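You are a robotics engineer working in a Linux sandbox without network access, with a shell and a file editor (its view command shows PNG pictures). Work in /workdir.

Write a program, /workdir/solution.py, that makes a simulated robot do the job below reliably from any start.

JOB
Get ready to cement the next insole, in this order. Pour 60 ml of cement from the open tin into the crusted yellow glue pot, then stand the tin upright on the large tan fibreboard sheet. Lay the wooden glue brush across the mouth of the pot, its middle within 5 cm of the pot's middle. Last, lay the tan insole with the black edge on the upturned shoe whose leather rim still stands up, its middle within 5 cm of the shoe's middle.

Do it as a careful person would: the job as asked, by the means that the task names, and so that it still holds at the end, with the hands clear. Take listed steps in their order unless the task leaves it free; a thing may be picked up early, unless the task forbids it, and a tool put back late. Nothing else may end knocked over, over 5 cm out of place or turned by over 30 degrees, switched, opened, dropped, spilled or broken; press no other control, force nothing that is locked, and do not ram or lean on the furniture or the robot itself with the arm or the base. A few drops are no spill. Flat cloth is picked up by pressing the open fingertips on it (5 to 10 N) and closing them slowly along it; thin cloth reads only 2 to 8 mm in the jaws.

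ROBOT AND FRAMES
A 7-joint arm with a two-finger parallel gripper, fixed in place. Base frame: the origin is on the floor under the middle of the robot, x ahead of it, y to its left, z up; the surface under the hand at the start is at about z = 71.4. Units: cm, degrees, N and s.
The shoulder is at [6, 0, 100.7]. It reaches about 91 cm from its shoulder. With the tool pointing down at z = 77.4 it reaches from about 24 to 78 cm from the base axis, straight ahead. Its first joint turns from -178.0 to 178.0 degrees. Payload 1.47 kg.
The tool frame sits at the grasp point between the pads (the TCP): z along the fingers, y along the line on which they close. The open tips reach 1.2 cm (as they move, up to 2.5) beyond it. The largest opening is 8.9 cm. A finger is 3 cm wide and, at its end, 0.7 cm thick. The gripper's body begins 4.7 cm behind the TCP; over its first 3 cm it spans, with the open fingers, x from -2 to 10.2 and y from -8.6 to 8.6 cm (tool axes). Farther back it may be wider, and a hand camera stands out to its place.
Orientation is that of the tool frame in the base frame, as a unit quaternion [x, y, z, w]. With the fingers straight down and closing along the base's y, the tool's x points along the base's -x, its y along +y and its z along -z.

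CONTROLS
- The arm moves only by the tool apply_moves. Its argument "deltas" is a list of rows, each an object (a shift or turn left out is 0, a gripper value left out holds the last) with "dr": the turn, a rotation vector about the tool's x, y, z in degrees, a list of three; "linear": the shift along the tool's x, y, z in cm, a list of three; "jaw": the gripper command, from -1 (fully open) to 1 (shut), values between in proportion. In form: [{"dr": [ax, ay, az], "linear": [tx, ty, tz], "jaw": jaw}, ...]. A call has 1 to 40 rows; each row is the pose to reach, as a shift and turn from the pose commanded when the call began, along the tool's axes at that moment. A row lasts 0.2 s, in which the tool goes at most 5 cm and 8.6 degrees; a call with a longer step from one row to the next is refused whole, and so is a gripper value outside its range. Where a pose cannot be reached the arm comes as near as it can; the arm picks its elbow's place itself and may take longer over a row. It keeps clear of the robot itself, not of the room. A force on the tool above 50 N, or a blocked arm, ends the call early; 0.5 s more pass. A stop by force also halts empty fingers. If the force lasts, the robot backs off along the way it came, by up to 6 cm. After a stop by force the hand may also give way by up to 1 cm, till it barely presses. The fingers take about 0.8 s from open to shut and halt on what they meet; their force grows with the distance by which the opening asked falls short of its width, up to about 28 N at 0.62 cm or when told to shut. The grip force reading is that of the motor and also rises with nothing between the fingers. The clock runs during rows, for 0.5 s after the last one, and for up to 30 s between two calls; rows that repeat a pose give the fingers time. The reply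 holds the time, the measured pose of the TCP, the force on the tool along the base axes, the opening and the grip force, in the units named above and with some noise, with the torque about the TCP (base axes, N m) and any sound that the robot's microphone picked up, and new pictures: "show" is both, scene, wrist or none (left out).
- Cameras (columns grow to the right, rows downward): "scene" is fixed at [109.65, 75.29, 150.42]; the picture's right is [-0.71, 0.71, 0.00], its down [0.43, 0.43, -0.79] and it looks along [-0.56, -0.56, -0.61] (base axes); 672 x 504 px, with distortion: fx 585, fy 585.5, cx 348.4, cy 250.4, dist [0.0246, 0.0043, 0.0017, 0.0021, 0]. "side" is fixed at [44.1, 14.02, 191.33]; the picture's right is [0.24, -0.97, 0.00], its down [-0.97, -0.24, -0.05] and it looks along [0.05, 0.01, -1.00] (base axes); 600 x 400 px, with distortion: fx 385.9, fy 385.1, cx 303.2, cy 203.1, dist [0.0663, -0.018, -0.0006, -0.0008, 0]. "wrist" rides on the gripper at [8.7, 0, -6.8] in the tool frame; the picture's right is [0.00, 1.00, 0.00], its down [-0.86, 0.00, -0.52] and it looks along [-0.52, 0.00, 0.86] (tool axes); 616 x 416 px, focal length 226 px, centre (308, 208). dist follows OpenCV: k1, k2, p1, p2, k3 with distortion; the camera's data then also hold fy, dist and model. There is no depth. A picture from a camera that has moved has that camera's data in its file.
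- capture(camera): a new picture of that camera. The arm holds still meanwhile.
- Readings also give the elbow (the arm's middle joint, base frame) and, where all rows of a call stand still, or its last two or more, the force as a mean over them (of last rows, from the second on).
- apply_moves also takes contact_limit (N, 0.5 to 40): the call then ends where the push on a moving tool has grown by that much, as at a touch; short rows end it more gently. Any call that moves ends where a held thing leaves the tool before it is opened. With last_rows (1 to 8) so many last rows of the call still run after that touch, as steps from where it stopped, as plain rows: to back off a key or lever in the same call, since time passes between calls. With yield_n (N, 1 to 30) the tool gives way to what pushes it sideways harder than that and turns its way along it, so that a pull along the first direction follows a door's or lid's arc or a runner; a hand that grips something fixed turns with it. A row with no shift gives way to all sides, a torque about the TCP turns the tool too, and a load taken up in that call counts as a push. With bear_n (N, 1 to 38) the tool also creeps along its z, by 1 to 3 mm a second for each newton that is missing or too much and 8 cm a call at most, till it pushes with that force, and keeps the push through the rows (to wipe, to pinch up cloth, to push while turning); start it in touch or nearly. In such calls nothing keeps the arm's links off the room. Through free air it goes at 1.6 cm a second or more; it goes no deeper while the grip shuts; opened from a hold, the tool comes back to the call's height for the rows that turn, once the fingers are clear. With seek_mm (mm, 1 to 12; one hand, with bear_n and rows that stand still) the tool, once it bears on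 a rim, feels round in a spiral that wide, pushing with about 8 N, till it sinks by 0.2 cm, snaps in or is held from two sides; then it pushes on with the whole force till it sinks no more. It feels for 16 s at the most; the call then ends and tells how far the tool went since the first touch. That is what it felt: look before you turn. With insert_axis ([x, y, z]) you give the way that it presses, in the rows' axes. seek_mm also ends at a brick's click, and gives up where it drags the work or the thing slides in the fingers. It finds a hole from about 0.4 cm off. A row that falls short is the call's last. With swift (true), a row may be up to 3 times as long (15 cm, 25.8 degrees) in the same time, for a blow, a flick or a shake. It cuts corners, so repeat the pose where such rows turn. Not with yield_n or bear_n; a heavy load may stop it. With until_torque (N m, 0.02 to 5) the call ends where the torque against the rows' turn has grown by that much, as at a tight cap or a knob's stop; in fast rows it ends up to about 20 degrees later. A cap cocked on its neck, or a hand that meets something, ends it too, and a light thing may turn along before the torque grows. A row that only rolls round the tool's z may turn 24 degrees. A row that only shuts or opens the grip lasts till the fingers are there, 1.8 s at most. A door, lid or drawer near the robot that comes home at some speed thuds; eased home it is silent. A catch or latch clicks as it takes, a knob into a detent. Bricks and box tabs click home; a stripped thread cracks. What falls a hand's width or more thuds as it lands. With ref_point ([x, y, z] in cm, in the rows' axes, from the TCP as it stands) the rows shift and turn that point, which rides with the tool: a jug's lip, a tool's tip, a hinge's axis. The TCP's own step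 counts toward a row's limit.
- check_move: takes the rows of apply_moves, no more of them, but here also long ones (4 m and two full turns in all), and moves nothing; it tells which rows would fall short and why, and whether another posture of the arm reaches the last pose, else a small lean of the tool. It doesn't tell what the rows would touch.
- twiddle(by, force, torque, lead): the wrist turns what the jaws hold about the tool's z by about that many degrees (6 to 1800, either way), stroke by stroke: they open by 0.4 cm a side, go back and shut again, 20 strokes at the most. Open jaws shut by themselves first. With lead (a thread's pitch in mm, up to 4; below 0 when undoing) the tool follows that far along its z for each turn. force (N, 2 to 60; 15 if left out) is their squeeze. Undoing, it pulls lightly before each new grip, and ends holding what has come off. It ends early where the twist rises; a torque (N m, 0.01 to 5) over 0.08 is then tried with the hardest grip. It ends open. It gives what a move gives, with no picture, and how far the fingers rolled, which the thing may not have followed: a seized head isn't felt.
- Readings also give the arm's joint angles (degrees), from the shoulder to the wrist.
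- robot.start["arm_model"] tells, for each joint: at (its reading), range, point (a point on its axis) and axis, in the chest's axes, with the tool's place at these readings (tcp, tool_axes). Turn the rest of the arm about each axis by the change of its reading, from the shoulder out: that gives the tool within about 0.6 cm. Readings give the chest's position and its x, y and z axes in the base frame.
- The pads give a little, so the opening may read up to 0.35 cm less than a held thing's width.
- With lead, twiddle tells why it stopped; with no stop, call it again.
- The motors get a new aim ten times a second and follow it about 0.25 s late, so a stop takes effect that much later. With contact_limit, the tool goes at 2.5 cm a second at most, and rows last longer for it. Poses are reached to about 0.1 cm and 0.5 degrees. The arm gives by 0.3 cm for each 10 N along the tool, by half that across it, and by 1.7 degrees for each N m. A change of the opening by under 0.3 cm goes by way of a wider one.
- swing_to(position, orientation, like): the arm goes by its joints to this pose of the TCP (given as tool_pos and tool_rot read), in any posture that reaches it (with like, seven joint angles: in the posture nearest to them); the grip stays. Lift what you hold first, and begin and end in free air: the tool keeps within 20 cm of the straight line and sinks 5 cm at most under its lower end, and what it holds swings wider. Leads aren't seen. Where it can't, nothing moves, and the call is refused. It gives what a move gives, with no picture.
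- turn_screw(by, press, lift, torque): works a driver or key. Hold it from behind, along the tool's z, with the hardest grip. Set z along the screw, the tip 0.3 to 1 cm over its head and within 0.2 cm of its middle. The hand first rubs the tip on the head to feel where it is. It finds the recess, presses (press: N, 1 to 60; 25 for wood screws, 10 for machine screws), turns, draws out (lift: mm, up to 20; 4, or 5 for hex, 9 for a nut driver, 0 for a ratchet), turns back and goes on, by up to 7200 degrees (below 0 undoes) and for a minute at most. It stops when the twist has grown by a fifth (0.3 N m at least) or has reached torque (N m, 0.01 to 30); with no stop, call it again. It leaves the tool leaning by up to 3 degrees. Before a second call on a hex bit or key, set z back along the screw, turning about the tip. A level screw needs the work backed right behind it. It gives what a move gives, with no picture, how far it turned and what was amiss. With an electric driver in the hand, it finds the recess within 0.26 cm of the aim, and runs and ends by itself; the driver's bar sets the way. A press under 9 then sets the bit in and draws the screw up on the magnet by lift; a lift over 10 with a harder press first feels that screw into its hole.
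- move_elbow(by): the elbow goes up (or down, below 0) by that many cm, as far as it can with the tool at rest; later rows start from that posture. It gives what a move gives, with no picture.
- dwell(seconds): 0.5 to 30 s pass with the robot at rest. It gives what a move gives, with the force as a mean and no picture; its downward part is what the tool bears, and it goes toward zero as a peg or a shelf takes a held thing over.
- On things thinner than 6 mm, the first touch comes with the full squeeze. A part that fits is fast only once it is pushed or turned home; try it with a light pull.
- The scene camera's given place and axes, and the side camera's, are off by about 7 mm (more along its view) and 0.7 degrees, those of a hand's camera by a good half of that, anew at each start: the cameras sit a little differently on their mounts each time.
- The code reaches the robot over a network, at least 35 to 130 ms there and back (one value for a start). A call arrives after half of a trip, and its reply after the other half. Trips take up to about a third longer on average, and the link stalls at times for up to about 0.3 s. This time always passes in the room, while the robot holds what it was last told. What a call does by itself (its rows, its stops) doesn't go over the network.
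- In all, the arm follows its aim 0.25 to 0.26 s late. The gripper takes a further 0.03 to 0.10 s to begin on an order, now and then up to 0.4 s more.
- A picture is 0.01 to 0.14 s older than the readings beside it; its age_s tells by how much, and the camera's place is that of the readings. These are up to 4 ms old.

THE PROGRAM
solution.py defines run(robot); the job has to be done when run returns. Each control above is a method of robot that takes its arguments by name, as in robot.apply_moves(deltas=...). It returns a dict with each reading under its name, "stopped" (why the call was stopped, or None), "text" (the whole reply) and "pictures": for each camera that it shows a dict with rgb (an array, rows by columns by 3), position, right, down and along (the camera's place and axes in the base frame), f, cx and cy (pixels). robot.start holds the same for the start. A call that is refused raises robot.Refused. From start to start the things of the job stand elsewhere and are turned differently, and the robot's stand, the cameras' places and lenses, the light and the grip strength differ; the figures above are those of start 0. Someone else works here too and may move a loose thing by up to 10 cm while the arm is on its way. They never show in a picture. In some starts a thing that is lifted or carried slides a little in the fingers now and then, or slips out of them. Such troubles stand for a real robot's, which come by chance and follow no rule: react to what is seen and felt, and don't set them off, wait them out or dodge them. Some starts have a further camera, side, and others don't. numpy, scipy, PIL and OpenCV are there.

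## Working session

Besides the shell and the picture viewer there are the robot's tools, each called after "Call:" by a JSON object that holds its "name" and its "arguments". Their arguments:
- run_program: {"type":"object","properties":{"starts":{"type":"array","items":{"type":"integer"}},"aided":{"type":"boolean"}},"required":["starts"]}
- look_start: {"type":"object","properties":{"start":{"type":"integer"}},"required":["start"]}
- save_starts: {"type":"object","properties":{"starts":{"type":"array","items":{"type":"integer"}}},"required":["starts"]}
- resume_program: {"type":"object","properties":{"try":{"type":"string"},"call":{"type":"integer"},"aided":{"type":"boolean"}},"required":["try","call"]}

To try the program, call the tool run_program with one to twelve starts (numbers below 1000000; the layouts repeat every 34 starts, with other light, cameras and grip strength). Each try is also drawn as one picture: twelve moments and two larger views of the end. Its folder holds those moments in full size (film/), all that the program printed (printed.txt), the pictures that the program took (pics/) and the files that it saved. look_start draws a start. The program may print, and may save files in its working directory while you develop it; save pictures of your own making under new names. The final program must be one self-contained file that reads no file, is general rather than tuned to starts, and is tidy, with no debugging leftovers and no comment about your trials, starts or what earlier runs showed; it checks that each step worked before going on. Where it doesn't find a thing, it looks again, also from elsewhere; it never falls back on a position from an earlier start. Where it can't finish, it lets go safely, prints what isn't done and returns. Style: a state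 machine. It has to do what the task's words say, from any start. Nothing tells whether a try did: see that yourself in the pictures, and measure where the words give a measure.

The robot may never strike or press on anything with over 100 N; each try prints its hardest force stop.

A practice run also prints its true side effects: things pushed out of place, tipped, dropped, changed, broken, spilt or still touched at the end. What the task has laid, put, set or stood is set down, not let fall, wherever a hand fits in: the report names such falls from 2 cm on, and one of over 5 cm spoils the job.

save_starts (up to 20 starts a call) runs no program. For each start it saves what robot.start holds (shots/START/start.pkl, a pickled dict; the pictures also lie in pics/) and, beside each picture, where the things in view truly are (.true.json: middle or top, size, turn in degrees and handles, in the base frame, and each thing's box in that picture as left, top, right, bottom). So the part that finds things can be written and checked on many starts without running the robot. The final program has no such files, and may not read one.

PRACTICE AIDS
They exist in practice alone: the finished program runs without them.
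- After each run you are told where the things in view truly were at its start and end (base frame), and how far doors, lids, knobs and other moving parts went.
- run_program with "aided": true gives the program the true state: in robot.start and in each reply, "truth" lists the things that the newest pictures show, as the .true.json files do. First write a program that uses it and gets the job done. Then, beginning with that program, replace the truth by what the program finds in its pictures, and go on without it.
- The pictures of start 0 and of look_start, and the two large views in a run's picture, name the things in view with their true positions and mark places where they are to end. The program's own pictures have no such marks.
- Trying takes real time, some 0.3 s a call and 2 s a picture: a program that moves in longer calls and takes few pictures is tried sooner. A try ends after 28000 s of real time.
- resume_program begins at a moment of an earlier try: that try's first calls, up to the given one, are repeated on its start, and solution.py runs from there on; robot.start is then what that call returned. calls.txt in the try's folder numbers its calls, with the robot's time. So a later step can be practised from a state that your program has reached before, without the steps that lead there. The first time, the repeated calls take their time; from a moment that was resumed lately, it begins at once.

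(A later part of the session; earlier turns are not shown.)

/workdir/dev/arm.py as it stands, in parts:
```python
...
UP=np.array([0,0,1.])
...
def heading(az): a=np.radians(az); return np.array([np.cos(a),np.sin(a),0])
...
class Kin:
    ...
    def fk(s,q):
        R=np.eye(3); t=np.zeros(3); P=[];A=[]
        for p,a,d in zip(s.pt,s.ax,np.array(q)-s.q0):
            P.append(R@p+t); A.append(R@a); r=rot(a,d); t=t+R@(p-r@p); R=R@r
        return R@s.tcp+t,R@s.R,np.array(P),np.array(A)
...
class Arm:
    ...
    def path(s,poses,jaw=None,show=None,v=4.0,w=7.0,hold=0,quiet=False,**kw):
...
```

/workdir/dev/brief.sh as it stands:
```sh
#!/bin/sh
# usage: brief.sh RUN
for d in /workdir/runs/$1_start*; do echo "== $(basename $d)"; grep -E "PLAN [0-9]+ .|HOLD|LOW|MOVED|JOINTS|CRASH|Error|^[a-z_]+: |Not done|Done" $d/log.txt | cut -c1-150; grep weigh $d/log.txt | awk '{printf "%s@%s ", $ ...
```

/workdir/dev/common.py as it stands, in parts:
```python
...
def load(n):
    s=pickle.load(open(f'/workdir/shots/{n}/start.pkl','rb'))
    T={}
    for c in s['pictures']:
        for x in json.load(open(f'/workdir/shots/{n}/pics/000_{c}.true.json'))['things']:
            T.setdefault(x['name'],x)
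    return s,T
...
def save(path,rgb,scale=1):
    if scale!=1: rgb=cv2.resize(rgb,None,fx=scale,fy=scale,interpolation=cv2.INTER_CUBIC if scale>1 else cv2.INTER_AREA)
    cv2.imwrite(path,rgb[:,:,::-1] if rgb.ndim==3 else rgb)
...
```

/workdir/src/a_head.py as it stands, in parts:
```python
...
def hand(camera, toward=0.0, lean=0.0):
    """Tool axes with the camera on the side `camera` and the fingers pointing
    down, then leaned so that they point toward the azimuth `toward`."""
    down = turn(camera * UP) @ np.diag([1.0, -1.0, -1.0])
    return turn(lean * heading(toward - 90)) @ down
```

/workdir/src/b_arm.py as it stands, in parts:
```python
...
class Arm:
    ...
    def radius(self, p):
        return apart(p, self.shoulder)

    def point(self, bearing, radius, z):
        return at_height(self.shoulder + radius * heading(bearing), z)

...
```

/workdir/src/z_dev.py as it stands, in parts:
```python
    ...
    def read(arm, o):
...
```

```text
truly, at the end (base frame, cm): cement tin middle [49.5, 60.2, 77.7], turned -151.0 degrees; yellow glue pot middle [47.4, 43.3, 75.3], turned -120.0 degrees; tan fibreboard sheet middle [49.5, 60.6, 72.1], turned -90.0 degrees; glue brush middle [46.6, 44.4, 79.0], turned -49.0 degrees; leather-backed tan insole middle [80.0, -2.1, 84.7], turned 91.0 degrees; cemented black shoe middle [80.0, -2.0, 78.4], turned 90.0 degrees; cemented shoe right side margin middle [76.1, 3.1, 83.8], turned to 72.0 degrees (shut 0.0, open 72.0); cemented shoe right waist margin middle [77.6, -3.9, 83.6], turned to 71.2 degrees (shut 0.0, open 72.0); cemented shoe right quarter margin middle [77.2, -10.4, 83.6], turned to 70.8 degrees (shut 0.0, open 72.0); cemented shoe right toe margin middle [76.7, 9.0, 83.9], turned to 72.0 degrees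 (shut 0.0, open 72.0); cemented shoe left waist margin middle [83.3, -3.9, 83.6], turned to 72.0 degrees (shut 0.0, open 72.0); cemented shoe right heel corner margin middle [77.6, -14.5, 83.6], turned to 72.0 degrees (shut 0.0, open 72.0); cemented shoe left side margin middle [84.2, 3.1, 83.8], turned to 72.0 degrees (shut 0.0, open 72.0); cemented shoe left quarter margin middle [83.1, -10.4, 83.6], turned to 72.7 degrees (shut 0.0, open 72.0); cemented shoe toe tip margin middle [79.7, 12.0, 83.9], turned to 72.0 degrees (shut 0.0, open 72.0); cemented shoe left toe margin middle [82.8, 9.0, 83.9], turned to 71.3 degrees (shut 0.0, open 72.0)
truly, parts that move: lighter button slides from 0 (shut) to 4 (open) mm: -0 at the start, -0 to -0 on the way, -0 at the end; cemented shoe right side margin turns from 0 (shut) to 72 (open) degrees: 72 at the start, 72 to 72 on the way, 72 at the end; lasting pincers handle turns from 0 (shut) to 32 (open) degrees: 3.9 at the start, 3.9 to 3.9 on the way, 3.9 at the end; cemented shoe right waist margin turns from 0 (shut) to 72 (open) degrees: 72 at the start, 71.2 to 72 on the way, 71.2 at the end; cemented shoe right toe margin turns from 0 (shut) to 72 (open) degrees: 72 at the start, 72 to 72 on the way, 72 at the end; left stove knob turns from 0 (shut) to 150 (open) degrees: 0 at the start, 0 to 0 on the way, 0 at the end; cemented shoe right quarter margin turns from 0 (shut) to 72 (open) degrees: 72 at the start, 70.8 to 72 on the way, 70.8 at the end; tack pulling nippers handle turns from 0 (shut) to 32 (open) degrees: 4 at the start, 4 to 4 on the way, 4 at the end

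start 133: the program ran to its end; ended at 827 s after 100 calls; force stops 0; side effects: none; picture: runs/021_start133/film.png
truly, at the start (base frame, cm): cement tin middle [49.9, -13.0, 77.5], turned 53.0 degrees; yellow glue pot middle [52.5, 43.3, 75.3], turned -120.0 degrees; tan fibreboard sheet middle [54.5, 60.6, 72.1], turned -90.0 degrees; glue brush middle [45.9, 9.4, 72.4], turned -90.0 degrees; leather-backed tan insole middle [61.6, 15.0, 75.3], turned -75.0 degrees; cemented black shoe middle [85.0, -2.0, 78.4], turned 90.0 degrees; curved fibreboard strip middle [50.3, 15.4, 72.2], turned -90.0 degrees; packet of tacks middle [58.8, 12.0, 72.3], turned -62.0 degrees; bent red copper wire middle [55.4, 24.5, 72.3], turned -89.0 degrees; fibreboard sliver middle [56.7, 4.9, 72.1], turned -90.0 degrees; plain tan insole middle [62.9, 15.6, 74.3], turned -102.0 degrees; lighter button middle [52.4, 28.1, 72.6], slid to -0.0 (shut 0.0, open 0.4); fibreboard chip middle [53.1, -1.6, 72.1], turned -90.0 degrees; wide fibreboard strip middle [60.3, 16.7, 72.1], turned -90.0 degrees; black 28 cm right-foot rubber sole middle [65.5, 20.2, 74.6], turned -36.0 degrees; short fibreboard strip middle [61.7, 4.3, 72.1], turned -90.0 degrees
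truly, at the end (base frame, cm): cement tin middle [52.7, 58.1, 77.7], turned -54.0 degrees; yellow glue pot middle [52.5, 43.3, 75.3], turned -120.0 degrees; tan fibreboard sheet middle [54.5, 60.6, 72.1], turned -90.0 degrees; glue brush middle [51.6, 44.1, 79.0], turned -47.0 degrees; leather-backed tan insole middle [85.3, -2.2, 84.9], turned 89.0 degrees; cemented black shoe middle [85.0, -2.0, 78.4], turned 90.0 degrees; cemented shoe right side margin middle [81.1, 3.1, 83.8], turned to 74.3 degrees (shut 0.0, open 72.0); cemented shoe right waist margin middle [82.6, -3.9, 83.6], turned to 68.7 degrees (shut 0.0, open 72.0); cemented shoe right quarter margin middle [82.2, -10.4, 83.6], turned to 73.8 degrees (shut 0.0, open 72.0); cemented shoe right toe margin middle [81.7, 9.0, 83.9], turned to 72.0 degrees (shut 0.0, open 72.0); cemented shoe left waist margin middle [88.3, -3.9, 83.6], turned to 72.0 degrees (shut 0.0, open 72.0); cemented shoe right heel corner margin middle [82.6, -14.5, 83.6], turned to 72.0 degrees (shut 0.0, open 72.0); cemented shoe left side margin middle [89.1, 3.1, 83.8], turned to 70.2 degrees (shut 0.0, open 72.0); cemented shoe left quarter margin middle [88.1, -10.4, 83.6], turned to 73.2 degrees (shut 0.0, open 72.0); cemented shoe toe tip margin middle [84.7, 11.9, 83.9], turned to 71.9 degrees (shut 0.0, open 72.0); cemented shoe left toe margin middle [87.8, 9.0, 83.9], turned to 72.5 degrees (shut 0.0, open 72.0)
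truly, parts that move: lighter button slides from 0 (shut) to 4 (open) mm: -0 at the start, -0 to -0 on the way, -0 at the end; lasting pincers handle turns from 0 (shut) to 32 (open) degrees: 3.9 at the start, 3.9 to 3.9 on the way, 3.9 at the end; left stove knob turns from 0 (shut) to 150 (open) degrees: 0 at the start, 0 to 0 on the way, 0 at the end; tack pulling nippers handle turns from 0 (shut) to 32 (open) degrees: 4 at the start, 4 to 4 on the way, 4 at the end; cemented shoe right quarter margin turns from 0 (shut) to 72 (open) degrees: 72 at the start, 72 to 73.8 on the way, 73.8 at the end; cemented shoe right heel corner margin turns from 0 (shut) to 72 (open) degrees: 72 at the start, 72 to 72 on the way, 72 at the end; cemented shoe right waist margin turns from 0 (shut) to 72 (open) degrees: 72 at the start, 68.7 to 72 on the way, 68.7 at the end; cemented shoe right toe margin turns from 0 (shut) to 72 (open) degrees: 72 at the start, 72 to 72 on the way, 72 at the end

start 134: the program ran to its end; ended at 686 s after 88 calls; force stops 0; side effects: none; picture: runs/021_start134/film.png
truly, at the start (base frame, cm): cement tin middle [47.2, -14.7, 77.5], turned 4.0 degrees; yellow glue pot middle [47.5, 43.3, 75.3], turned -120.0 degrees; tan fibreboard sheet middle [49.5, 60.6, 72.1], turned -90.0 degrees; glue brush middle [40.9, 9.4, 72.4], turned -90.0 degrees; leather-backed tan insole middle [56.6, 15.0, 75.3], turned -75.0 degrees; cemented black shoe middle [80.0, -2.0, 78.4], turned 90.0 degrees; fibreboard chip middle [48.1, -1.6, 72.1], turned -90.0 degrees; fibreboard sliver middle [51.7, 4.9, 72.1], turned -90.0 degrees; curved fibreboard strip middle [45.3, 15.4, 72.2], turned -90.0 degrees; packet of tacks middle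 [53.8, 12.0, 72.3], turned -62.0 degrees; short fibreboard strip middle [56.7, 4.3, 72.1], turned -90.0 degrees; plain tan insole middle [57.9, 15.6, 74.3], turned -102.0 degrees; lasting pincers middle [59.7, -6.9, 72.7], turned 82.0 degrees
truly, at the end (base frame, cm): cement tin middle [49.3, 60.1, 77.7], turned -103.0 degrees; yellow glue pot middle [47.5, 43.3, 75.3], turned -120.0 degrees; tan fibreboard sheet middle [49.5, 60.6, 72.1], turned -90.0 degrees; glue brush middle [47.0, 44.1, 79.0], turned -49.0 degrees; leather-backed tan insole middle [80.0, -2.2, 84.7], turned 90.0 degrees; cemented black shoe middle [80.0, -2.0, 78.4], turned 90.0 degrees; cemented shoe right side margin middle [76.1, 3.1, 83.8], turned to 72.2 degrees (shut 0.0, open 72.0); cemented shoe right waist margin middle [77.6, -3.9, 83.6], turned to 71.8 degrees (shut 0.0, open 72.0); cemented shoe right quarter margin middle [77.2, -10.4, 83.6], turned to 70.0 degrees (shut 0.0, open 72.0); cemented shoe right toe margin middle [76.7, 9.0, 83.9], turned to 72.0 degrees (shut 0.0, open 72.0); cemented shoe left waist margin middle [83.3, -3.9, 83.6], turned to 72.0 degrees (shut 0.0, open 72.0); cemented shoe right heel corner margin middle [77.6, -14.5, 83.6], turned to 72.0 degrees (shut 0.0, open 72.0); cemented shoe left side margin middle [84.2, 3.1, 83.8], turned to 72.3 degrees (shut 0.0, open 72.0); cemented shoe left quarter margin middle [83.0, -10.4, 83.6], turned to 72.1 degrees (shut 0.0, open 72.0); cemented shoe toe tip margin middle [79.7, 12.0, 83.9], turned to 72.0 degrees (shut 0.0, open 72.0); cemented shoe left toe margin middle [82.8, 9.0, 83.9], turned to 71.0 degrees (shut 0.0, open 72.0)
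truly, parts that move: lasting pincers handle turns from 0 (shut) to 32 (open) degrees: 3.9 at the start, 3.9 to 3.9 on the way, 3.9 at the end; lighter button slides from 0 (shut) to 4 (open) mm: -0 at the start, -0 to -0 on the way, -0 at the end; cemented shoe right toe margin turns from 0 (shut) to 72 (open) degrees: 72 at the start, 72 to 72 on the way, 72 at the end; cemented shoe right quarter margin turns from 0 (shut) to 72 (open) degrees: 72 at the start, 70 to 72 on the way, 70 at the end; cemented shoe right side margin turns from 0 (shut) to 72 (open) degrees: 72 at the start, 72 to 72.2 on the way, 72.2 at the end; cemented shoe right waist margin turns from 0 (shut) to 72 (open) degrees: 72 at the start, 71.8 to 72 on the way, 71.8 at the end; cemented shoe right heel corner margin turns from 0 (shut) to 72 (open) degrees: 72 at the start, 72 to 72 on the way, 72 at the end; left stove knob turns from 0 (shut) to 150 (open) degrees: 0 at the start, 0 to 0 on the way, 0 at the end
```

```bash
cd /workdir; dev/brief.sh 021; tail -42 runs/021_start204/log.txt | cut -c1-170
```

```text
== 021_start123
   HOLD 0.6 cement tin take_tin/take 2
   HOLD 2.3 glue brush take_brush/take 0
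   HOLD 1.8 leather-backed tan insole take_insole/take 7
Done; about 60 ml were poured.
0.0@79.0 21.0@79.0 51.3@83.0 60.0@82.7 
== 021_start127
   HOLD 0.7 cement tin take_tin/take 1
   HOLD 2.4 glue brush take_brush/take 0
   HOLD 1.9 leather-backed tan insole take_insole/take 7
Done; about 60 ml were poured.
0.0@79.0 22.3@79.0 54.3@83.0 60.2@82.0 
== 021_start128
   HOLD 0.6 cement tin take_tin/take 2
   HOLD 2.3 glue brush take_brush/take 0
   HOLD 1.8 leather-backed tan insole take_insole/take 7
Done; about 65 ml were poured.
0.0@79.0 23.0@79.0 54.8@83.0 65.2@82.0 
== 021_start129
   HOLD 0.6 cement tin take_tin/take 2
   HOLD 2.4 glue brush take_brush/take 1
   HOLD 1.9 leather-backed tan insole take_insole/take 6
Done; about 60 ml were poured.
0.0@79.0 25.0@79.0 56.7@83.0 60.1@82.0 
== 021_start130
   HOLD 0.6 cement tin take_tin/take 2
   HOLD 2.4 glue brush take_brush/take 1
   HOLD 1.7 leather-backed tan insole take_insole/take 6
Done; about 58 ml were poured.
0.0@79.0 27.0@79.0 48.6@83.0 58.1@83.6 
== 021_start131
   HOLD 0.8 cement tin take_tin/take 1
   HOLD 2.4 glue brush take_brush/take 0
   HOLD 1.9 leather-backed tan insole take_insole/take 6
Done; about 69 ml were poured.
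0.0@79.0 30.1@79.0 52.5@82.3 69.1@82.2 
== 021_start132
   HOLD 0.6 cement tin take_tin/take 1
   HOLD 2.3 glue brush take_brush/take 0
   HOLD 1.8 leather-backed tan insole take_insole/take 6
Done; about 59 ml were poured.
0.0@79.0 22.6@79.0 58.5@83.0 
== 021_start133
   HOLD 0.6 cement tin take_tin/take 2
   HOLD 2.4 glue brush take_brush/take 0
   HOLD 2.1 leather-backed tan insole take_insole/take 7
   HOLD 2.5 leather-backed tan insole lay_insole 20
Done; about 63 ml were poured.
0.0@79.0 30.0@79.0 51.0@82.3 63.4@82.6 
== 021_start134
   HOLD 0.6 cement tin take_tin/take 1
 421   JOINTS pour [45, 52, -17, 119, -37, -82, -73]
 428   JOINTS pour [45, 52, -17, 119, -37, -82, -73]
   HOLD 2.3 glue brush take_brush/take 0
   HOLD 1.9 leather-backed tan insole take_insole/take 7
Done; about 64 ml were poured.
0.0@79.0 24.6@79.0 64.2@83.0 
== 021_start204
PLAN 204 quick slip:TIN:3 shallow:1 shallow:4 until:take_brush
   HOLD 0.6 cement tin take_tin/take 1
   HOLD 5.2 cement tin take_tin/take 0
take_tin: it slipped out of the fingers
   HOLD 0.6 cement tin take_tin/take 1
regrip_tin: the tin had slid down in the fingers
   HOLD 1.0 cement tin take_tin/take 1
 160   JOINTS pour [150, -42, -117, 141, -36, -28, -112]
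 161   JOINTS pour [165, -31, -136, 136, -53, -36, -88]
 172   JOINTS pour [158, -44, -131, 132, -54, -30, -97]
 176   JOINTS pour [158, -58, -134, 132, -56, -46, -111]
 183   JOINTS pour [158, -58, -134, 132, -56, -46, -111]
 185   JOINTS pour [157, -45, -129, 133, -49, -30, -103]
 188   JOINTS pour [157, -45, -129, 133, -49, -30, -103]
 194   JOINTS pour [157, -45, -129, 133, -49, -30, -103]
 200   JOINTS pour [159, 21, -116, 160, -27, -43, -56]
 201   JOINTS pour [168, 17, -122, 161, -21, -41, -64]
 206   JOINTS pour [76, 59, -65, 52, -129, -92, 66]
 209   JOINTS regrip_tin/put_back/travel [75, 50, -69, 73, -134, -86, 60]
regrip_tin: the arm was stopped: stopped in row 10: the arm was blocked; the commanded pose is now the measured one
 210   JOINTS regrip_tin/put_back/travel [75, 50, -69, 73, -133, -86, 60]
regrip_tin: the arm was stopped: stopped in row 3: the arm was blocked (forearm on something outside); the commanded pose is now the measured one
 211   JOINTS regrip_tin/put_back/travel [75, 50, -69, 72, -133, -86, 60]
regrip_tin: the arm was stopped: stopped in row 3: the arm was blocked (forearm on something outside); the commanded pose is now the measured one
 212   JOINTS regrip_tin/put_back/travel [75, 50, -69, 73, -134, -86, 60]
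regrip_tin: the arm was stopped: stopped in row 3: the arm was blocked (forearm on something outside); the commanded pose is now the measured one
 213   JOINTS regrip_tin/put_back/travel [75, 50, -69, 72, -134, -86, 60]
regrip_tin: the arm was stopped: stopped in row 3: the arm was blocked (forearm on something outside); the commanded pose is now the measured one
 214   JOINTS give_up/put_back/travel [75, 50, -69, 72, -134, -86, 60]
Not done: pour 60 ml of cement into the pot; stand the tin on the fibreboard sheet; lay the brush across the pot; lay the insole on the shoe.

== 021_start213
PLAN 213 quick off:TIN:-6:7:0 off:POT:-5:-7:20 off:SHEET:6:-6:-20 off:BRUSH:6:-7:25 off:INSOLE:-7:-6:-20 off:SHOE:-5:8:15
   HOLD 0.6 cement tin take_tin/take 1
 134   JOINTS pour [80, 46, -20, 129, -48, -84, -75]
 140   JOINTS pour [80, 46, -20, 129, -48, -84, -75]
 158   JOINTS pour [76, 48, -16, 128, -47, -87, -78]
 164   JOINTS pour [76, 48, -16, 128, -47, -87, -78]
   HOLD 2.3 glue brush take_brush/take 1
   HOLD 1.8 leather-backed tan insole take_insole/take 6
      search shoe fit 0.45 err [0.0, -0.4, 0.4] yaw 0 LOW 0s
Done; about 60 ml were poured.

== 021_start217
PLAN 217 quick off:TIN:7:-6:0 off:POT:-3:8:-20 off:SHEET:-6:6:20 off:BRUSH:-3:9:-25 off:INSOLE:7:6:20 off:SHOE:4:-8:-15
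   HOLD 0.7 cement tin take_tin/take 2
 129   JOINTS pour [80, 47, -21, 128, -48, -84, -74]
 136   JOINTS pour [80, 47, -21, 128, -48, -84, -74]
 154   JOINTS pour [78, 48, -18, 128, -47, -87, -77]
 160   JOINTS pour [78, 48, -18, 128, -47, -87, -77]
   HOLD 2.3 glue brush take_brush/take 1
   HOLD 2.0 leather-backed tan insole take_insole/take 7
   HOLD 2.4 leather-backed tan insole lay_insole/approach/travel 4
      search shoe fit 0.48 err [0.7, 0.3, -0.5] yaw -1 LOW 0s
Done; about 60 ml were poured.

      refine pot fit 0.54 err [0.3, 0.1, -0.1] yaw 2
      search pot fit 0.54 err [0.4, 0.1, -0.1] yaw -0  0s
      refine tin fit 0.43 err [0.1, -0.0, 0.0] yaw 0
 166 #21 pour [158, -44, -131, 132, -54, -30, -97] 0.75
      refine tin fit 0.43 err [-0.0, 0.0, 0.0] yaw 0
      depth 1.63
 172   JOINTS pour [158, -44, -131, 132, -54, -30, -97]
 176   JOINTS pour [158, -58, -134, 132, -56, -46, -111]
 183   JOINTS pour [158, -58, -134, 132, -56, -46, -111]
 185   JOINTS pour [157, -45, -129, 133, -49, -30, -103]
 188   JOINTS pour [157, -45, -129, 133, -49, -30, -103]
 194   JOINTS pour [157, -45, -129, 133, -49, -30, -103]
 196 #22 pour [156, -46, -128, 133, -51, -29, -102] 0.75
      refine tin fit 0.42 err [0.1, -0.0, 0.1] yaw 0
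      depth 1.56
 200   JOINTS pour [159, 21, -116, 160, -27, -43, -56]
 201   JOINTS pour [168, 17, -122, 161, -21, -41, -64]
 206   JOINTS pour [76, 59, -65, 52, -129, -92, 66]
   STOP regrip_tin/put_back/travel stopped in row 10: the arm was blocked; the commanded pose is now the  [ 0.4 -0.4 -1.6]
 209   JOINTS regrip_tin/put_back/travel [75, 50, -69, 73, -134, -86, 60]
regrip_tin: the arm was stopped: stopped in row 10: the arm was blocked; the commanded pose is now the measured one
   STOP regrip_tin/put_back/travel stopped in row 3: the arm was blocked (forearm on something outside);  [ 0.9  0.3 -2.6]
 210   JOINTS regrip_tin/put_back/travel [75, 50, -69, 73, -133, -86, 60]
regrip_tin: the arm was stopped: stopped in row 3: the arm was blocked (forearm on something outside); the commanded pose is now the measured one
   STOP regrip_tin/put_back/travel stopped in row 3: the arm was blocked (forearm on something outside);  [ 0.  -0.7 -2.3]
 211   JOINTS regrip_tin/put_back/travel [75, 50, -69, 72, -133, -86, 60]
regrip_tin: the arm was stopped: stopped in row 3: the arm was blocked (forearm on something outside); the commanded pose is now the measured one
   STOP regrip_tin/put_back/travel stopped in row 3: the arm was blocked (forearm on something outside);  [ 0.9  0.1 -2.4]
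 212   JOINTS regrip_tin/put_back/travel [75, 50, -69, 73, -134, -86, 60]
regrip_tin: the arm was stopped: stopped in row 3: the arm was blocked (forearm on something outside); the commanded pose is now the measured one
   STOP regrip_tin/put_back/travel stopped in row 3: the arm was blocked (forearm on something outside);  [ 0.5  0.2 -2.5]
 213   JOINTS regrip_tin/put_back/travel [75, 50, -69, 72, -134, -86, 60]
regrip_tin: the arm was stopped: stopped in row 3: the arm was blocked (forearm on something outside); the commanded pose is now the measured one
   STOP give_up/put_back/travel stopped in row 3: the arm was blocked (forearm on something outside);  [-0.5  0.2 -3.3]
 214   JOINTS give_up/put_back/travel [75, 50, -69, 72, -134, -86, 60]
Not done: pour 60 ml of cement into the pot; stand the tin on the fibreboard sheet; lay the brush across the pot; lay the insole on the shoe.
END cement tin [40.2, 31.1, 89.6] 89.0 0
END yellow glue pot [47.4, 38.3, 75.3] -120.0 0
END tan fibreboard sheet [49.5, 55.6, 72.1] -90.0 0
END glue brush [40.9, 4.4, 72.4] -90.0 0
END leather-backed tan insole [56.6, 10.0, 75.3] -75.0 6
END cemented black shoe [80.0, -7.0, 78.4] 90.0 1
```

```bash
cd /workdir; for d in runs/021_start1*; do echo $d $(grep weigh $d/log.txt | awk '{printf "%s ", $2}') $(grep depth $d/log.txt | awk '{printf "d%s ", $2}'); done; sed -n 20,45p runs/021_start131/calls.txt | cut -c1-200;  sed -n 18,62p runs/021_start204/log.txt | cut -c1-120 | grep -v "search\|refine"
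```

```text
runs/021_start123 2.632 2.445 2.175 2.098 d1.81 d1.96 d2.00 d2.02
runs/021_start127 2.618 2.420 2.135 2.083 d1.91 d1.98 d1.95 d1.96
runs/021_start128 2.645 2.440 2.158 2.065 d1.85 d1.95 d1.99 d1.96
runs/021_start129 2.630 2.408 2.125 2.095 d1.85 d1.93 d1.96 d1.94
runs/021_start130 2.610 2.370 2.178 2.092 d1.91 d1.96 d1.95 d1.95
runs/021_start131 2.615 2.347 2.147 2.000 d1.61 d1.90 d1.90 d1.90
runs/021_start132 2.613 2.412 2.092 d1.77 d1.80 d1.82
runs/021_start133 2.657 2.390 2.203 2.092 d1.88 d1.92 d1.96 d1.99
runs/021_start134 2.647 2.428 2.075 d1.89 d2.00 d2.05
20 93.5 s apply_moves
21 95.2 s apply_moves
22 98.2 s apply_moves
23 128.9 s dwell
24 159.5 s dwell
25 190.1 s dwell
26 220.7 s dwell
27 251.2 s dwell
28 281.8 s dwell
29 285.9 s apply_moves
30 292.5 s dwell
31 295.1 s apply_moves
32 297.7 s dwell
33 328.3 s dwell
34 358.9 s dwell
35 389.5 s dwell
36 420.1 s dwell
37 421.9 s apply_moves
38 426.0 s apply_moves
39 432.6 s dwell
40 435.5 s apply_moves
41 438.1 s dwell
42 468.7 s dwell
43 499.3 s dwell
44 529.9 s dwell
45 560.5 s dwell
  61 #9 take_tin/take [-21, 5, -4, 127, 1, 48, -90] 2.63
   HOLD 0.6 cement tin take_tin/take 1
   HOLD 5.2 cement tin take_tin/take 0
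take_tin: it slipped out of the fingers
  77 #10 take_tin/take/approach/travel [-20, -4, -4, 104, 0, 80, -90] 8.86
  80 #11 take_tin/take [-20, 7, -5, 124, 1, 49, -91] 2.57
   HOLD 0.6 cement tin take_tin/take 1
  90 #12 take_tin/take [-20, 2, -5, 119, 0, 60, -90] 0.8
  97 #13 pour/approach/travel [16, -7, 28, 125, 4, 62, -91] 0.8
  99 #14 pour [22, 8, 34, 110, -5, 64, -86] 0.8
      depth 1.86
      set_down lean 0 gap 44.6 hold [-0.1, -2.6, 0.6]
   STOP regrip_tin/put_back/set_down stopped in row 11: the force on the tool changed by as much as was ask [ 0.2  0.5 -
regrip_tin: the tin had slid down in the fingers
 122 #15 take_tin/take/approach/travel [-24, 0, 0, 115, 0, 64, -90] 8.86
 125 #16 take_tin/take [-24, 8, -1, 124, 0, 49, -90] 2.61
   HOLD 1.0 cement tin take_tin/take 1
 140 #17 take_tin/take [-24, 2, -1, 118, 0, 60, -90] 0.75
 146 #18 pour/approach/travel [12, -7, 31, 125, 4, 61, -91] 0.75
 149 #19 pour [19, 9, 37, 110, -6, 64, -86] 0.75
      depth 1.41
 160   JOINTS pour [150, -42, -117, 141, -36, -28, -112]
 161   JOINTS pour [165, -31, -136, 136, -53, -36, -88]
 163 #20 pour [162, -33, -132, 137, -51, -35, -92] 0.75
 166 #21 pour [158, -44, -131, 132, -54, -30, -97] 0.75
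      depth 1.63
 172   JOINTS pour [158, -44, -131, 132, -54, -30, -97]
 176   JOINTS pour [158, -58, -134, 132, -56, -46, -111]
 183   JOINTS pour [158, -58, -134, 132, -56, -46, -111]
```

```bash
cd /workdir; for d in runs/021_* runs/020_start204 runs/016_start1{10,13,18,19,20,21,22,24}; do echo $(basename $d | cut -c1-3,10-) $(grep -E "#[0-9]+ pour(/approach/travel)? \[" $d/log.txt | sed 's/.*\[/[/; s/\].*/]/; s/ //g' | uniq | head -4); done; grep -n "" runs/021_start204/calls.txt | sed -n 38,58p
```

```text
021123 [49,7,-4,110,1,63,-88] [52,21,1,91,0,68,-90] [30,33,-1,116,-56,-45,-62] [27,40,-1,110,-59,-46,-61]
021127 [17,8,30,109,-4,64,-85] [27,23,32,92,-13,69,-82] [25,34,4,115,-61,-43,-61] [23,41,4,109,-63,-45,-62]
021128 [31,8,15,109,-2,64,-86] [42,21,13,91,-5,68,-87] [19,34,11,116,-60,-41,-65] [17,41,10,109,-64,-42,-64]
021129 [41,15,8,100,-2,66,-86] [47,29,12,80,-6,72,-87] [39,38,-6,107,-57,-43,-55] [36,44,-6,101,-58,-45,-55]
021130 [48,14,0,101,0,65,-88] [53,28,4,81,-2,71,-88] [24,38,12,110,-54,-36,-67] [21,45,12,104,-58,-38,-66]
021131 [26,8,27,109,-4,64,-85] [35,24,30,90,-12,69,-82] [38,31,1,122,-42,-42,-70] [34,38,1,116,-46,-44,-69]
021132 [40,1,9,118,0,62,-88] [50,13,7,101,-2,65,-89] [39,28,-7,127,-49,-49,-67] [36,35,-7,122,-52,-51,-67]
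021133 [28,8,18,109,-3,64,-86] [35,21,22,92,-8,68,-85] [10,35,24,120,-52,-37,-76] [8,42,23,114,-57,-37,-75]
021134 [26,0,22,118,0,62,-88] [33,15,26,101,-7,66,-85] [54,30,-24,125,-51,-53,-59] [50,37,-23,120,-52,-57,-59]
021204 [16,-7,28,125,4,62,-91] [22,8,34,110,-5,64,-86] [12,-7,31,125,4,61,-91] [19,9,37,110,-6,64,-86]
021213 [74,-27,14,143,7,64,-94] [71,-11,12,130,3,61,-90] [75,2,19,115,-1,62,-89] [89,26,-27,135,-58,-61,-63]
021217 [75,4,13,114,-1,63,-87] [70,-11,13,129,2,61,-90] [75,3,19,115,-1,62,-89] [90,26,-28,135,-58,-61,-63]
020204 [16,-7,28,125,4,62,-91] [18,8,38,110,-6,63,-86] [14,-7,30,125,4,61,-90] [20,9,36,109,-5,64,-86]
016110 [35,7,10,110,-1,63,-87] [46,21,8,90,-3,69,-88] [19,34,11,116,-60,-41,-65]
016113 [59,8,-8,109,1,64,-89] [66,21,-8,90,3,69,-92] [46,33,-10,118,-49,-46,-62]
016118 [57,7,-5,109,1,63,-88] [64,21,-6,91,2,68,-92] [41,32,-4,119,-47,-44,-66]
016119 [27,8,19,109,-3,63,-86] [34,22,23,92,-9,68,-84] [10,36,22,118,-57,-37,-73]
016120 [17,1,25,117,0,62,-88] [24,16,30,100,-9,66,-84] [35,32,-14,120,-61,-53,-58]
016121 [32,14,19,101,-5,65,-84] [40,30,22,80,-10,73,-84] [37,37,-4,108,-56,-42,-57]
016122 [55,7,-10,110,2,63,-89] [57,20,-5,92,2,68,-91] [36,34,-9,116,-56,-48,-59]
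016124 [19,-6,24,124,3,61,-90] [26,8,30,109,-5,64,-86] [52,29,-29,131,-55,-60,-60]
38:38 139.8 s apply_moves
39:39 146.4 s apply_moves
40:40 149.2 s apply_moves
41:41 150.2 s move_elbow
42:42 156.1 s apply_moves
43:43 157.0 s move_elbow
44:44 159.7 s apply_moves
45:45 160.9 s move_elbow
46:46 162.8 s apply_moves
47:47 165.7 s apply_moves
48:48 172.4 s dwell
49:49 176.0 s apply_moves
50:50 182.6 s dwell
51:51 185.2 s apply_moves
52:52 187.8 s dwell
53:53 194.4 s dwell
54:54 196.2 s apply_moves
55:55 199.6 s apply_moves
56:56 200.6 s move_elbow
57:57 206.0 s apply_moves
58:58 208.8 s apply_moves
```

```bash
cd /workdir; cat dev/arm.py; grep -E "JOINTS|pour \[" runs/020_start204/log.txt | head; python3 -c "
import pickle;s=pickle.load(open('shots/0/start.pkl','rb'));print(s['arm_model']);print(s.keys())"
```

```text
import numpy as np
from scipy.spatial.transform import Rotation as Rot
UP=np.array([0,0,1.])
def unit(v): v=np.asarray(v,float); return v/np.linalg.norm(v)
def heading(az): a=np.radians(az); return np.array([np.cos(a),np.sin(a),0])
def rot(axis,deg): return Rot.from_rotvec(unit(axis)*deg,degrees=True).as_matrix()
def tool(az,lean=0,roll=0):
    """camera on the side opposite az; lean>0 points the fingers toward az; roll>0 toward az+90"""
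    R=rot(UP,az)@np.diag([-1.,1,-1])
    return rot(heading(az+90),-lean)@rot(heading(az),roll)@R
class Kin:
    def __init__(s,start):
        m=start['arm_model']; s.q0=np.array(m['at']); s.rng=np.array(m['range'])
        c=np.array(start['chest position']); A=np.array(start['chest axes'])
        s.pt=np.array(m['point'])@A+c; s.ax=np.array(m['axis'])@A; s.tcp=np.array(m['tcp'])@A+c; s.R=(np.array(m['tool_axes'])@A).T
    def fk(s,q):
        R=np.eye(3); t=np.zeros(3); P=[];A=[]
        for p,a,d in zip(s.pt,s.ax,np.array(q)-s.q0):
            P.append(R@p+t); A.append(R@a); r=rot(a,d); t=t+R@(p-r@p); R=R@r
        return R@s.tcp+t,R@s.R,np.array(P),np.array(A)
    def ik(s,p,R,q,n=80):
        q=np.array(q,float)
        for _ in range(n):
            x,Rx,P,A=s.fk(q)
            e=np.r_[p-x,20*Rot.from_matrix(R@Rx.T).as_rotvec()]
            if np.linalg.norm(e)<0.02: break
            J=np.vstack([np.cross(A,x-P).T,20*A.T])
            dq=np.degrees(J.T@np.linalg.solve(J@J.T+1*np.eye(6),e))
            q=np.clip(q+dq*min(1,15/np.abs(dq).max()),s.rng[:,0],s.rng[:,1])
        return q,np.linalg.norm(e)
class Arm:
    def __init__(s,robot):
        s.r=robot; s.take(robot.start); s.cp,s.cR=s.p,s.R
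    def take(s,o):
        s.o=o; s.p=np.array(o['tool_pos'],float); s.R=Rot.from_quat(o['tool_rot']).as_matrix(); return o
    def sync(s): s.cp,s.cR=s.p,s.R
    def path(s,poses,jaw=None,show=None,v=4.0,w=7.0,hold=0,quiet=False,**kw):
        seq=[]; p0,R0=s.cp,s.cR
        for p,R in poses:
            p=np.array(p,float); rv=Rot.from_matrix(R0.T@R).as_rotvec(degrees=True)
            n=int(max(1,np.ceil(np.linalg.norm(p-p0)/v-1e-6),np.ceil(np.linalg.norm(rv)/w-1e-6)))
            seq+=[(p0+(p-p0)*k/n,R0@Rot.from_rotvec(rv*k/n,degrees=True).as_matrix()) for k in range(1,n+1)]
            p0,R0=p,R
        seq+=[seq[-1]]*hold
        while seq:
            n=min(40,len(seq))
            while np.degrees(max(Rot.from_matrix(s.cR.T@R).magnitude() for p,R in seq[:n]))>170: n-=1
            part,seq=seq[:n],seq[n:]
            rows=[{'linear':list(s.cR.T@(p-s.cp)),'dr':list(Rot.from_matrix(s.cR.T@R).as_rotvec(degrees=True))} for p,R in part]
            if jaw is not None:
                for r in rows: r['jaw']=jaw
            k=dict(kw)
            if show and not seq: k['show']=show
            o=s.take(s.r.apply_moves(deltas=rows,**k))
            s.cp,s.cR=part[-1]
            if not quiet or o['stopped']: print('go',np.round(s.cp,1),'err',np.round(s.p-s.cp,2),np.round(Rot.from_matrix(s.R@s.cR.T).as_rotvec(degrees=True),1),o['joint angles'],'open',o['opening'],o['gripper_force'],o['stopped'])
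            if o['stopped']: s.sync(); break
        return o
    def go(s,p,R=None,**kw): return s.path([(p,s.cR if R is None else R)],**kw)
    def swing(s,p,R,like):
        o=s.take(s.r.swing_to(position=list(map(float,p)),orientation=list(Rot.from_matrix(R).as_quat()),like=list(map(float,like))))
        s.cp,s.cR=np.array(p,float),R
        print('swing',np.round(s.p-s.cp,2),o['joint angles'],o['stopped']); return o
    def weigh(s,t):
        o=s.take(s.r.dwell(seconds=t)); return np.array(o['mean force'])
 105 #14 pour [18, 8, 38, 110, -6, 63, -86] 0.77
 150 #19 pour [20, 9, 36, 109, -5, 64, -86] 0.79
 164 #20 pour [29, 26, -4, 131, -59, -52, -67] 0.79
 167 #21 pour [26, 33, -4, 125, -61, -54, -68] 0.79
 188 #22 pour [26, 33, -4, 126, -61, -55, -68] 0.79
{'at': [68.77, -32.66, -30.1, 119.24, -15.7, 89.78, -137.17], 'range': [[-175.0, 175.0], [-116.0, 118.0], [-175.0, 175.0], [-3.0, 181.0], [-175.0, 175.0], [-95.0, 178.0], [-175.0, 175.0]], 'point': [[6.0, 0.0, 0.0], [6.0, 0.0, 0.0], [0.27, -14.74, 24.67], [4.11, -12.13, 27.12], [30.68, 9.63, 34.45], [30.68, 9.63, 34.45], [36.26, 14.8, 24.75]], 'axis': [[0.0, 0.0, 1.0], [-0.9321, 0.3622, 0.0], [-0.1955, -0.503, 0.8419], [-0.6535, 0.7069, 0.2706], [0.7335, 0.6797, -0.0038], [-0.6797, 0.7335, 0.0], [0.0001, 0.0, -1.0]], 'slides': [False, False, False, False, False, False, False], 'tcp': [36.26, 14.8, 9.77], 'tool_axes': [[-1.0, 0.0002, -0.0001], [0.0002, 1.0, 0.0], [0.0001, 0.0, -1.0]]}
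dict_keys(['stopped', 'text', 'time', 'tool_pos', 'tool_rot', 'wrist_force', 'ft_torque', 'opening', 'gripper_force', 'joint angles', 'elbow', 'chest position', 'chest axes', 'pictures', 'arm_model'])
```

```bash
cd /workdir; cat > dev/tiltik.py <<'E'
import sys,pickle; sys.path.insert(0,'/workdir/dev')
from arm import Kin
for f in ('a_head','b_arm'): exec(open(f'/workdir/src/{f}.py').read())
st=pickle.load(open('/workdir/shots/0/start.pkl','rb')); K=Kin(st)
class Rb: start=st
arm=Arm(Rb)
def ik(p,R,q,j3=0):
    q=np.array(q,float); q[2]=j3
    for _ in range(100):
        x,Rx,P,A=K.fk(q); e=np.r_[p-x,20*Rotation.from_matrix(R@Rx.T).as_rotvec()]
        if np.linalg.norm(e)<0.02: break
        J=np.vstack([np.cross(A,x-P).T,20*A.T]); J[:,2]=0
        dq=np.degrees(J.T@np.linalg.solve(J@J.T+0.5*np.eye(6),e)); q=q+dq*min(1,15/np.abs(dq).max())
    return q
if __name__=='__main__':
  for r in (50,56,63):
    b=45; held=np.array([0,-2.65,0.65]); station=arm.point(b,r,96); q=[45,10,0,110,0,60,-90]
    print('r',r)
    for tilt in (0,10,20,30,40,50,65):
        R=hand(b+90,b,tilt); p=station-3*heading(b)-2*UP-R@(held+[0,-3,0]); q=ik(p,R,q); print(tilt,round(arm.radius(p)),round(p[2]),np.round(q))
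E
python3 dev/tiltik.py
```

```text
r 50
0 53 95 [ 45.  12.   0. 106.   0.  62. -90.]
10 52 96 [ 45.   4.   0. 117.   0.  49. -90.]
20 52 97 [ 45.  -3.   0. 127.   0.  35. -90.]
30 52 97 [ 45.  -8.   0. 137.   0.  21. -90.]
40 51 98 [ 45. -12.   0. 146.   0.   6. -90.]
50 50 99 [ 45. -13.   0. 154.   0. -11. -90.]
65 49 99 [ 45.  -7.   0. 162.  -0. -39. -90.]
r 56
0 59 95 [ 45.  23.   0.  89.   0.  67. -90.]
10 58 96 [ 45.  15.   0. 102.   0.  52. -90.]
20 58 97 [ 45.   8.   0. 114.   0.  38. -90.]
30 58 97 [ 45.   3.   0. 125.   0.  22. -90.]
40 57 98 [ 45.  -0.   0. 134.   0.   7. -90.]
50 56 99 [ 45.  -2.   0. 142.   0. -10. -90.]
65 55 99 [ 45.   3.   0. 150.  -0. -38. -90.]
r 63
0 66 95 [ 45.  40.   0.  63.   0.  77. -90.]
10 65 96 [ 45.  29.   0.  82.   0.  59. -90.]
20 65 97 [ 45.  21.   0.  96.   0.  42. -90.]
30 65 97 [ 45.  15.   0. 108.   0.  26. -90.]
40 64 98 [ 45.  12.   0. 119.   0.  10. -90.]
50 63 99 [ 45.  10.   0. 127.   0.  -7. -90.]
65 62 99 [ 45.  13.   0. 135.  -0. -33. -90.]
```

```bash
cd /workdir; cat > solution.py <<'E'
def run(robot):
    import numpy as np
    out=[]
    for i in range(40):
        o=robot.dwell(seconds=30); out.append(o['mean force'])
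    np.save('w.npy',np.array(out))
    print(o['text'][:400])
E
```

```text
(no output)
```

Call:
{"name": "run_program", "arguments": {"starts": [131,134,130,141], "aided": true}}

```text
start 131: the program ran to its end; ended at 1224 s after 40 calls; force stops 0; side effects: none; picture: runs/022_start131/film.png
truly, at the start (base frame, cm): cement tin middle [46.0, -3.2, 77.5], turned -83.0 degrees; yellow glue pot middle [47.5, 48.3, 75.3], turned -120.0 degrees; tan fibreboard sheet middle [49.5, 65.6, 72.1], turned -90.0 degrees; glue brush middle [40.9, 14.4, 72.4], turned -90.0 degrees; leather-backed tan insole middle [56.6, 20.0, 75.3], turned -75.0 degrees; cemented black shoe middle [80.0, 3.0, 78.4], turned 90.0 degrees; fibreboard chip middle [48.1, 3.4, 72.1], turned -90.0 degrees; tack pulling nippers middle [53.0, -28.8, 72.7], turned 95.0 degrees; tack pulling nippers handle middle [54.2, -27.3, 72.6], turned to 4.0 degrees (shut 0.0, open 32.0); lasting pincers middle [59.7, -1.9, 72.7], turned 82.0 degrees; lasting pincers handle middle [61.1, -0.7, 72.6], turned to 3.9 degrees (shut 0.0, open 32.0); cemented shoe right heel corner margin middle [77.6, -9.5, 83.6], turned to 72.0 degrees (shut 0.0, open 72.0); cemented shoe right quarter margin middle [77.2, -5.4, 83.6], turned to 72.0 degrees (shut 0.0, open 72.0); fibreboard sliver middle [51.7, 9.9, 72.1], turned -90.0 degrees; left stove knob middle [15.7, -23.9, 81.5], turned to 0.0 degrees (shut 0.0, open 150.0); short fibreboard strip middle [56.7, 9.3, 72.1], turned -90.0 degrees
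truly, at the end (base frame, cm): cement tin middle [46.0, -3.2, 77.5], turned -83.0 degrees; yellow glue pot middle [47.5, 48.3, 75.3], turned -120.0 degrees; tan fibreboard sheet middle [49.5, 65.6, 72.1], turned -90.0 degrees; glue brush middle [40.9, 14.4, 72.4], turned -90.0 degrees; leather-backed tan insole middle [56.6, 20.0, 75.3], turned -75.0 degrees; cemented black shoe middle [80.0, 3.0, 78.4], turned 90.0 degrees; fibreboard chip middle [48.1, 3.4, 72.1], turned -90.0 degrees; tack pulling nippers middle [53.0, -28.8, 72.7], turned 95.0 degrees; tack pulling nippers handle middle [54.2, -27.3, 72.6], turned to 4.0 degrees (shut 0.0, open 32.0); lasting pincers middle [59.7, -1.9, 72.7], turned 82.0 degrees; lasting pincers handle middle [61.1, -0.7, 72.6], turned to 3.9 degrees (shut 0.0, open 32.0); cemented shoe right heel corner margin middle [77.6, -9.5, 83.6], turned to 72.0 degrees (shut 0.0, open 72.0); cemented shoe right quarter margin middle [77.2, -5.4, 83.6], turned to 72.0 degrees (shut 0.0, open 72.0); fibreboard sliver middle [51.7, 9.9, 72.1], turned -90.0 degrees; left stove knob middle [15.7, -23.9, 81.5], turned to 0.0 degrees (shut 0.0, open 150.0); short fibreboard strip middle [56.7, 9.3, 72.1], turned -90.0 degrees
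truly, parts that move: tack pulling nippers handle turns from 0 (shut) to 32 (open) degrees: 4 at the start, 4 to 4 on the way, 4 at the end; lasting pincers handle turns from 0 (shut) to 32 (open) degrees: 3.9 at the start, 3.9 to 3.9 on the way, 3.9 at the end; cemented shoe right heel corner margin turns from 0 (shut) to 72 (open) degrees: 72 at the start, 72 to 72 on the way, 72 at the end; cemented shoe right quarter margin turns from 0 (shut) to 72 (open) degrees: 72 at the start, 72 to 72 on the way, 72 at the end; left stove knob turns from 0 (shut) to 150 (open) degrees: 0 at the start, 0 to 0 on the way, 0 at the end
time: 1223.6
tool_pos: [44.89, -11.18, 104.29]
tool_rot: [0.0, 1.0, 0.0, 0.0]
wrist_force: [0.0, -0.4, 0.2]
mean force: [-0.03, -0.03, 0.02]
ft_torque: [0.01, 0.01, -0.02]
opening: 8.9
gripper_force: 0.1
joint angles: [-43.0, -16.0, 23.6, 119.5, 6.6, 75.3, 158.2]
elbow: [4.91, 3.74, 130.41]
chest position: [0.01, 0.01, 100.71]
chest axes: [[1.0, 0.0, 0.0], [0.0, 1.0, 0.0], [0.0, 0.0, 1.0]]

start 134: the program ran to its end; ended at 1223 s after 40 calls; force stops 0; side effects: none; picture: runs/022_start134/film.png
truly, at the start (base frame, cm): cement tin middle [47.2, -14.7, 77.5], turned 4.0 degrees; yellow glue pot middle [47.5, 43.3, 75.3], turned -120.0 degrees; tan fibreboard sheet middle [49.5, 60.6, 72.1], turned -90.0 degrees; glue brush middle [40.9, 9.4, 72.4], turned -90.0 degrees; leather-backed tan insole middle [56.6, 15.0, 75.3], turned -75.0 degrees; cemented black shoe middle [80.0, -2.0, 78.4], turned 90.0 degrees; fibreboard chip middle [48.1, -1.6, 72.1], turned -90.0 degrees; fibreboard sliver middle [51.7, 4.9, 72.1], turned -90.0 degrees; curved fibreboard strip middle [45.3, 15.4, 72.2], turned -90.0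 degrees; packet of tacks middle [53.8, 12.0, 72.3], turned -62.0 degrees; short fibreboard strip middle [56.7, 4.3, 72.1], turned -90.0 degrees; plain tan insole middle [57.9, 15.6, 74.3], turned -102.0 degrees; lasting pincers middle [59.7, -6.9, 72.7], turned 82.0 degrees
truly, at the end (base frame, cm): cement tin middle [47.2, -14.7, 77.5], turned 4.0 degrees; yellow glue pot middle [47.5, 43.3, 75.3], turned -120.0 degrees; tan fibreboard sheet middle [49.5, 60.6, 72.1], turned -90.0 degrees; glue brush middle [40.9, 9.4, 72.4], turned -90.0 degrees; leather-backed tan insole middle [56.6, 15.0, 75.3], turned -75.0 degrees; cemented black shoe middle [80.0, -2.0, 78.4], turned 90.0 degrees; fibreboard chip middle [48.1, -1.6, 72.1], turned -90.0 degrees; fibreboard sliver middle [51.7, 4.9, 72.1], turned -90.0 degrees; curved fibreboard strip middle [45.3, 15.4, 72.2], turned -90.0 degrees; packet of tacks middle [53.8, 12.0, 72.3], turned -62.0 degrees; short fibreboard strip middle [56.7, 4.3, 72.1], turned -90.0 degrees; plain tan insole middle [57.9, 15.6, 74.3], turned -102.0 degrees; lasting pincers middle [59.7, -6.9, 72.7], turned 82.0 degrees
time: 1223.2
tool_pos: [37.47, 2.38, 111.28]
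tool_rot: [0.0, 1.0, 0.0, 0.0]
wrist_force: [-0.1, -1.0, -0.5]
mean force: [0.01, -0.02, -0.01]
ft_torque: [0.01, -0.01, 0.03]
opening: 8.9
gripper_force: 0.0
joint angles: [78.3, -51.7, -41.4, 118.5, -32.2, 102.8, -138.3]
elbow: [5.19, -20.7, 121.92]
chest position: [0.01, -0.01, 100.69]
chest axes: [[1.0, 0.0, 0.0], [0.0, 1.0, 0.0], [0.0, 0.0, 1.0]]

start 130: the program ran to its end; ended at 1226 s after 40 calls; force stops 0; side effects: none; picture: runs/022_start130/film.png
truly, at the start (base frame, cm): cement tin middle [50.9, -11.9, 77.5], turned -89.0 degrees; yellow glue pot middle [52.5, 48.3, 75.3], turned -120.0 degrees; tan fibreboard sheet middle [54.5, 65.6, 72.1], turned -90.0 degrees; glue brush middle [45.9, 14.4, 72.4], turned -90.0 degrees; leather-backed tan insole middle [61.6, 20.0, 75.3], turned -75.0 degrees; cemented black shoe middle [85.0, 3.0, 78.4], turned 90.0 degrees; red wire end middle [48.5, 41.1, 72.1], turned -90.0 degrees; blue lighter middle [51.8, 36.5, 72.5], turned -70.0 degrees; lighter button middle [52.4, 33.1, 72.6], slid to -0.0 (shut 0.0, open 0.4); curved fibreboard strip middle [50.3, 20.4, 72.2], turned -90.0 degrees; bent red copper wire middle [55.4, 29.5, 72.3], turned -89.0 degrees; clear plastic bag middle [58.9, 42.2, 73.2]
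truly, at the end (base frame, cm): cement tin middle [50.9, -11.9, 77.5], turned -89.0 degrees; yellow glue pot middle [52.5, 48.3, 75.3], turned -120.0 degrees; tan fibreboard sheet middle [54.5, 65.6, 72.1], turned -90.0 degrees; glue brush middle [45.9, 14.4, 72.4], turned -90.0 degrees; leather-backed tan insole middle [61.6, 20.0, 75.3], turned -75.0 degrees; cemented black shoe middle [85.0, 3.0, 78.4], turned 90.0 degrees; red wire end middle [48.5, 41.1, 72.1], turned -90.0 degrees; blue lighter middle [51.8, 36.5, 72.5], turned -70.0 degrees; lighter button middle [52.4, 33.1, 72.6], slid to -0.0 (shut 0.0, open 0.4); curved fibreboard strip middle [50.3, 20.4, 72.2], turned -90.0 degrees; bent red copper wire middle [55.4, 29.5, 72.3], turned -89.0 degrees; clear plastic bag middle [58.9, 42.2, 73.2]
truly, parts that move: lighter button slides from 0 (shut) to 4 (open) mm: -0 at the start, -0 to -0 on the way, -0 at the end
time: 1225.7
tool_pos: [29.22, 31.36, 104.27]
tool_rot: [0.0, 1.0, 0.0, 0.0]
wrist_force: [-0.1, 0.3, 1.0]
mean force: [0.02, 0.06, -0.02]
ft_torque: [-0.01, 0.03, -0.01]
opening: 8.89
gripper_force: 0.1
joint angles: [52.9, -17.3, 0.6, 122.1, 0.2, 75.1, -126.6]
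elbow: [3.61, -2.93, 130.24]
chest position: [-0.01, 0.01, 100.71]
chest axes: [[1.0, 0.0, 0.0], [0.0, 1.0, 0.0], [0.0, 0.0, 1.0]]

start 141: the program ran to its end; ended at 1226 s after 40 calls; force stops 0; side effects: none; picture: runs/022_start141/film.png
truly, at the start (base frame, cm): cement tin middle [53.7, -18.0, 77.5], turned 0.0 degrees; yellow glue pot middle [52.5, 43.3, 75.3], turned -120.0 degrees; tan fibreboard sheet middle [54.5, 60.6, 72.1], turned -90.0 degrees; glue brush middle [45.9, 9.4, 72.4], turned -90.0 degrees; leather-backed tan insole middle [61.6, 15.0, 75.3], turned -75.0 degrees; cemented black shoe middle [85.0, -2.0, 78.4], turned 90.0 degrees; left stove knob middle [20.7, -28.9, 81.5], turned to 0.0 degrees (shut 0.0, open 150.0); fibreboard chip middle [53.1, -1.6, 72.1], turned -90.0 degrees; fibreboard sliver middle [56.7, 4.9, 72.1], turned -90.0 degrees; lasting pincers middle [64.7, -6.9, 72.7], turned 82.0 degrees; short fibreboard strip middle [61.7, 4.3, 72.1], turned -90.0 degrees; curved fibreboard strip middle [50.3, 15.4, 72.2], turned -90.0 degrees; lasting pincers handle middle [66.1, -5.7, 72.6], turned to 3.9 degrees (shut 0.0, open 32.0); packet of tacks middle [58.8, 12.0, 72.3], turned -62.0 degrees
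truly, at the end (base frame, cm): cement tin middle [53.7, -18.0, 77.5], turned 0.0 degrees; yellow glue pot middle [52.5, 43.3, 75.3], turned -120.0 degrees; tan fibreboard sheet middle [54.5, 60.6, 72.1], turned -90.0 degrees; glue brush middle [45.9, 9.4, 72.4], turned -90.0 degrees; leather-backed tan insole middle [61.6, 15.0, 75.3], turned -75.0 degrees; cemented black shoe middle [85.0, -2.0, 78.4], turned 90.0 degrees; left stove knob middle [20.7, -28.9, 81.5], turned to 0.0 degrees (shut 0.0, open 150.0); fibreboard chip middle [53.1, -1.6, 72.1], turned -90.0 degrees; fibreboard sliver middle [56.7, 4.9, 72.1], turned -90.0 degrees; lasting pincers middle [64.7, -6.9, 72.7], turned 82.0 degrees; short fibreboard strip middle [61.7, 4.3, 72.1], turned -90.0 degrees; curved fibreboard strip middle [50.3, 15.4, 72.2], turned -90.0 degrees; lasting pincers handle middle [66.1, -5.7, 72.6], turned to 3.9 degrees (shut 0.0, open 32.0); packet of tacks middle [58.8, 12.0, 72.3], turned -62.0 degrees
truly, parts that move: left stove knob turns from 0 (shut) to 150 (open) degrees: 0 at the start, 0 to 0 on the way, 0 at the end; lasting pincers handle turns from 0 (shut) to 32 (open) degrees: 3.9 at the start, 3.9 to 3.9 on the way, 3.9 at the end
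time: 1225.6
tool_pos: [38.26, -8.37, 106.45]
tool_rot: [0.0, 1.0, 0.0, 0.0]
wrist_force: [0.2, 0.7, 0.4]
mean force: [0.01, 0.0, 0.03]
ft_torque: [-0.01, -0.03, 0.01]
opening: 8.87
gripper_force: 0.1
joint angles: [-35.3, -29.8, 15.8, 127.5, 7.9, 81.4, 157.4]
elbow: [-1.61, 7.07, 128.89]
chest position: [-0.0, 0.0, 100.69]
chest axes: [[1.0, 0.0, 0.0], [0.0, 1.0, 0.0], [0.0, 0.0, 1.0]]
```

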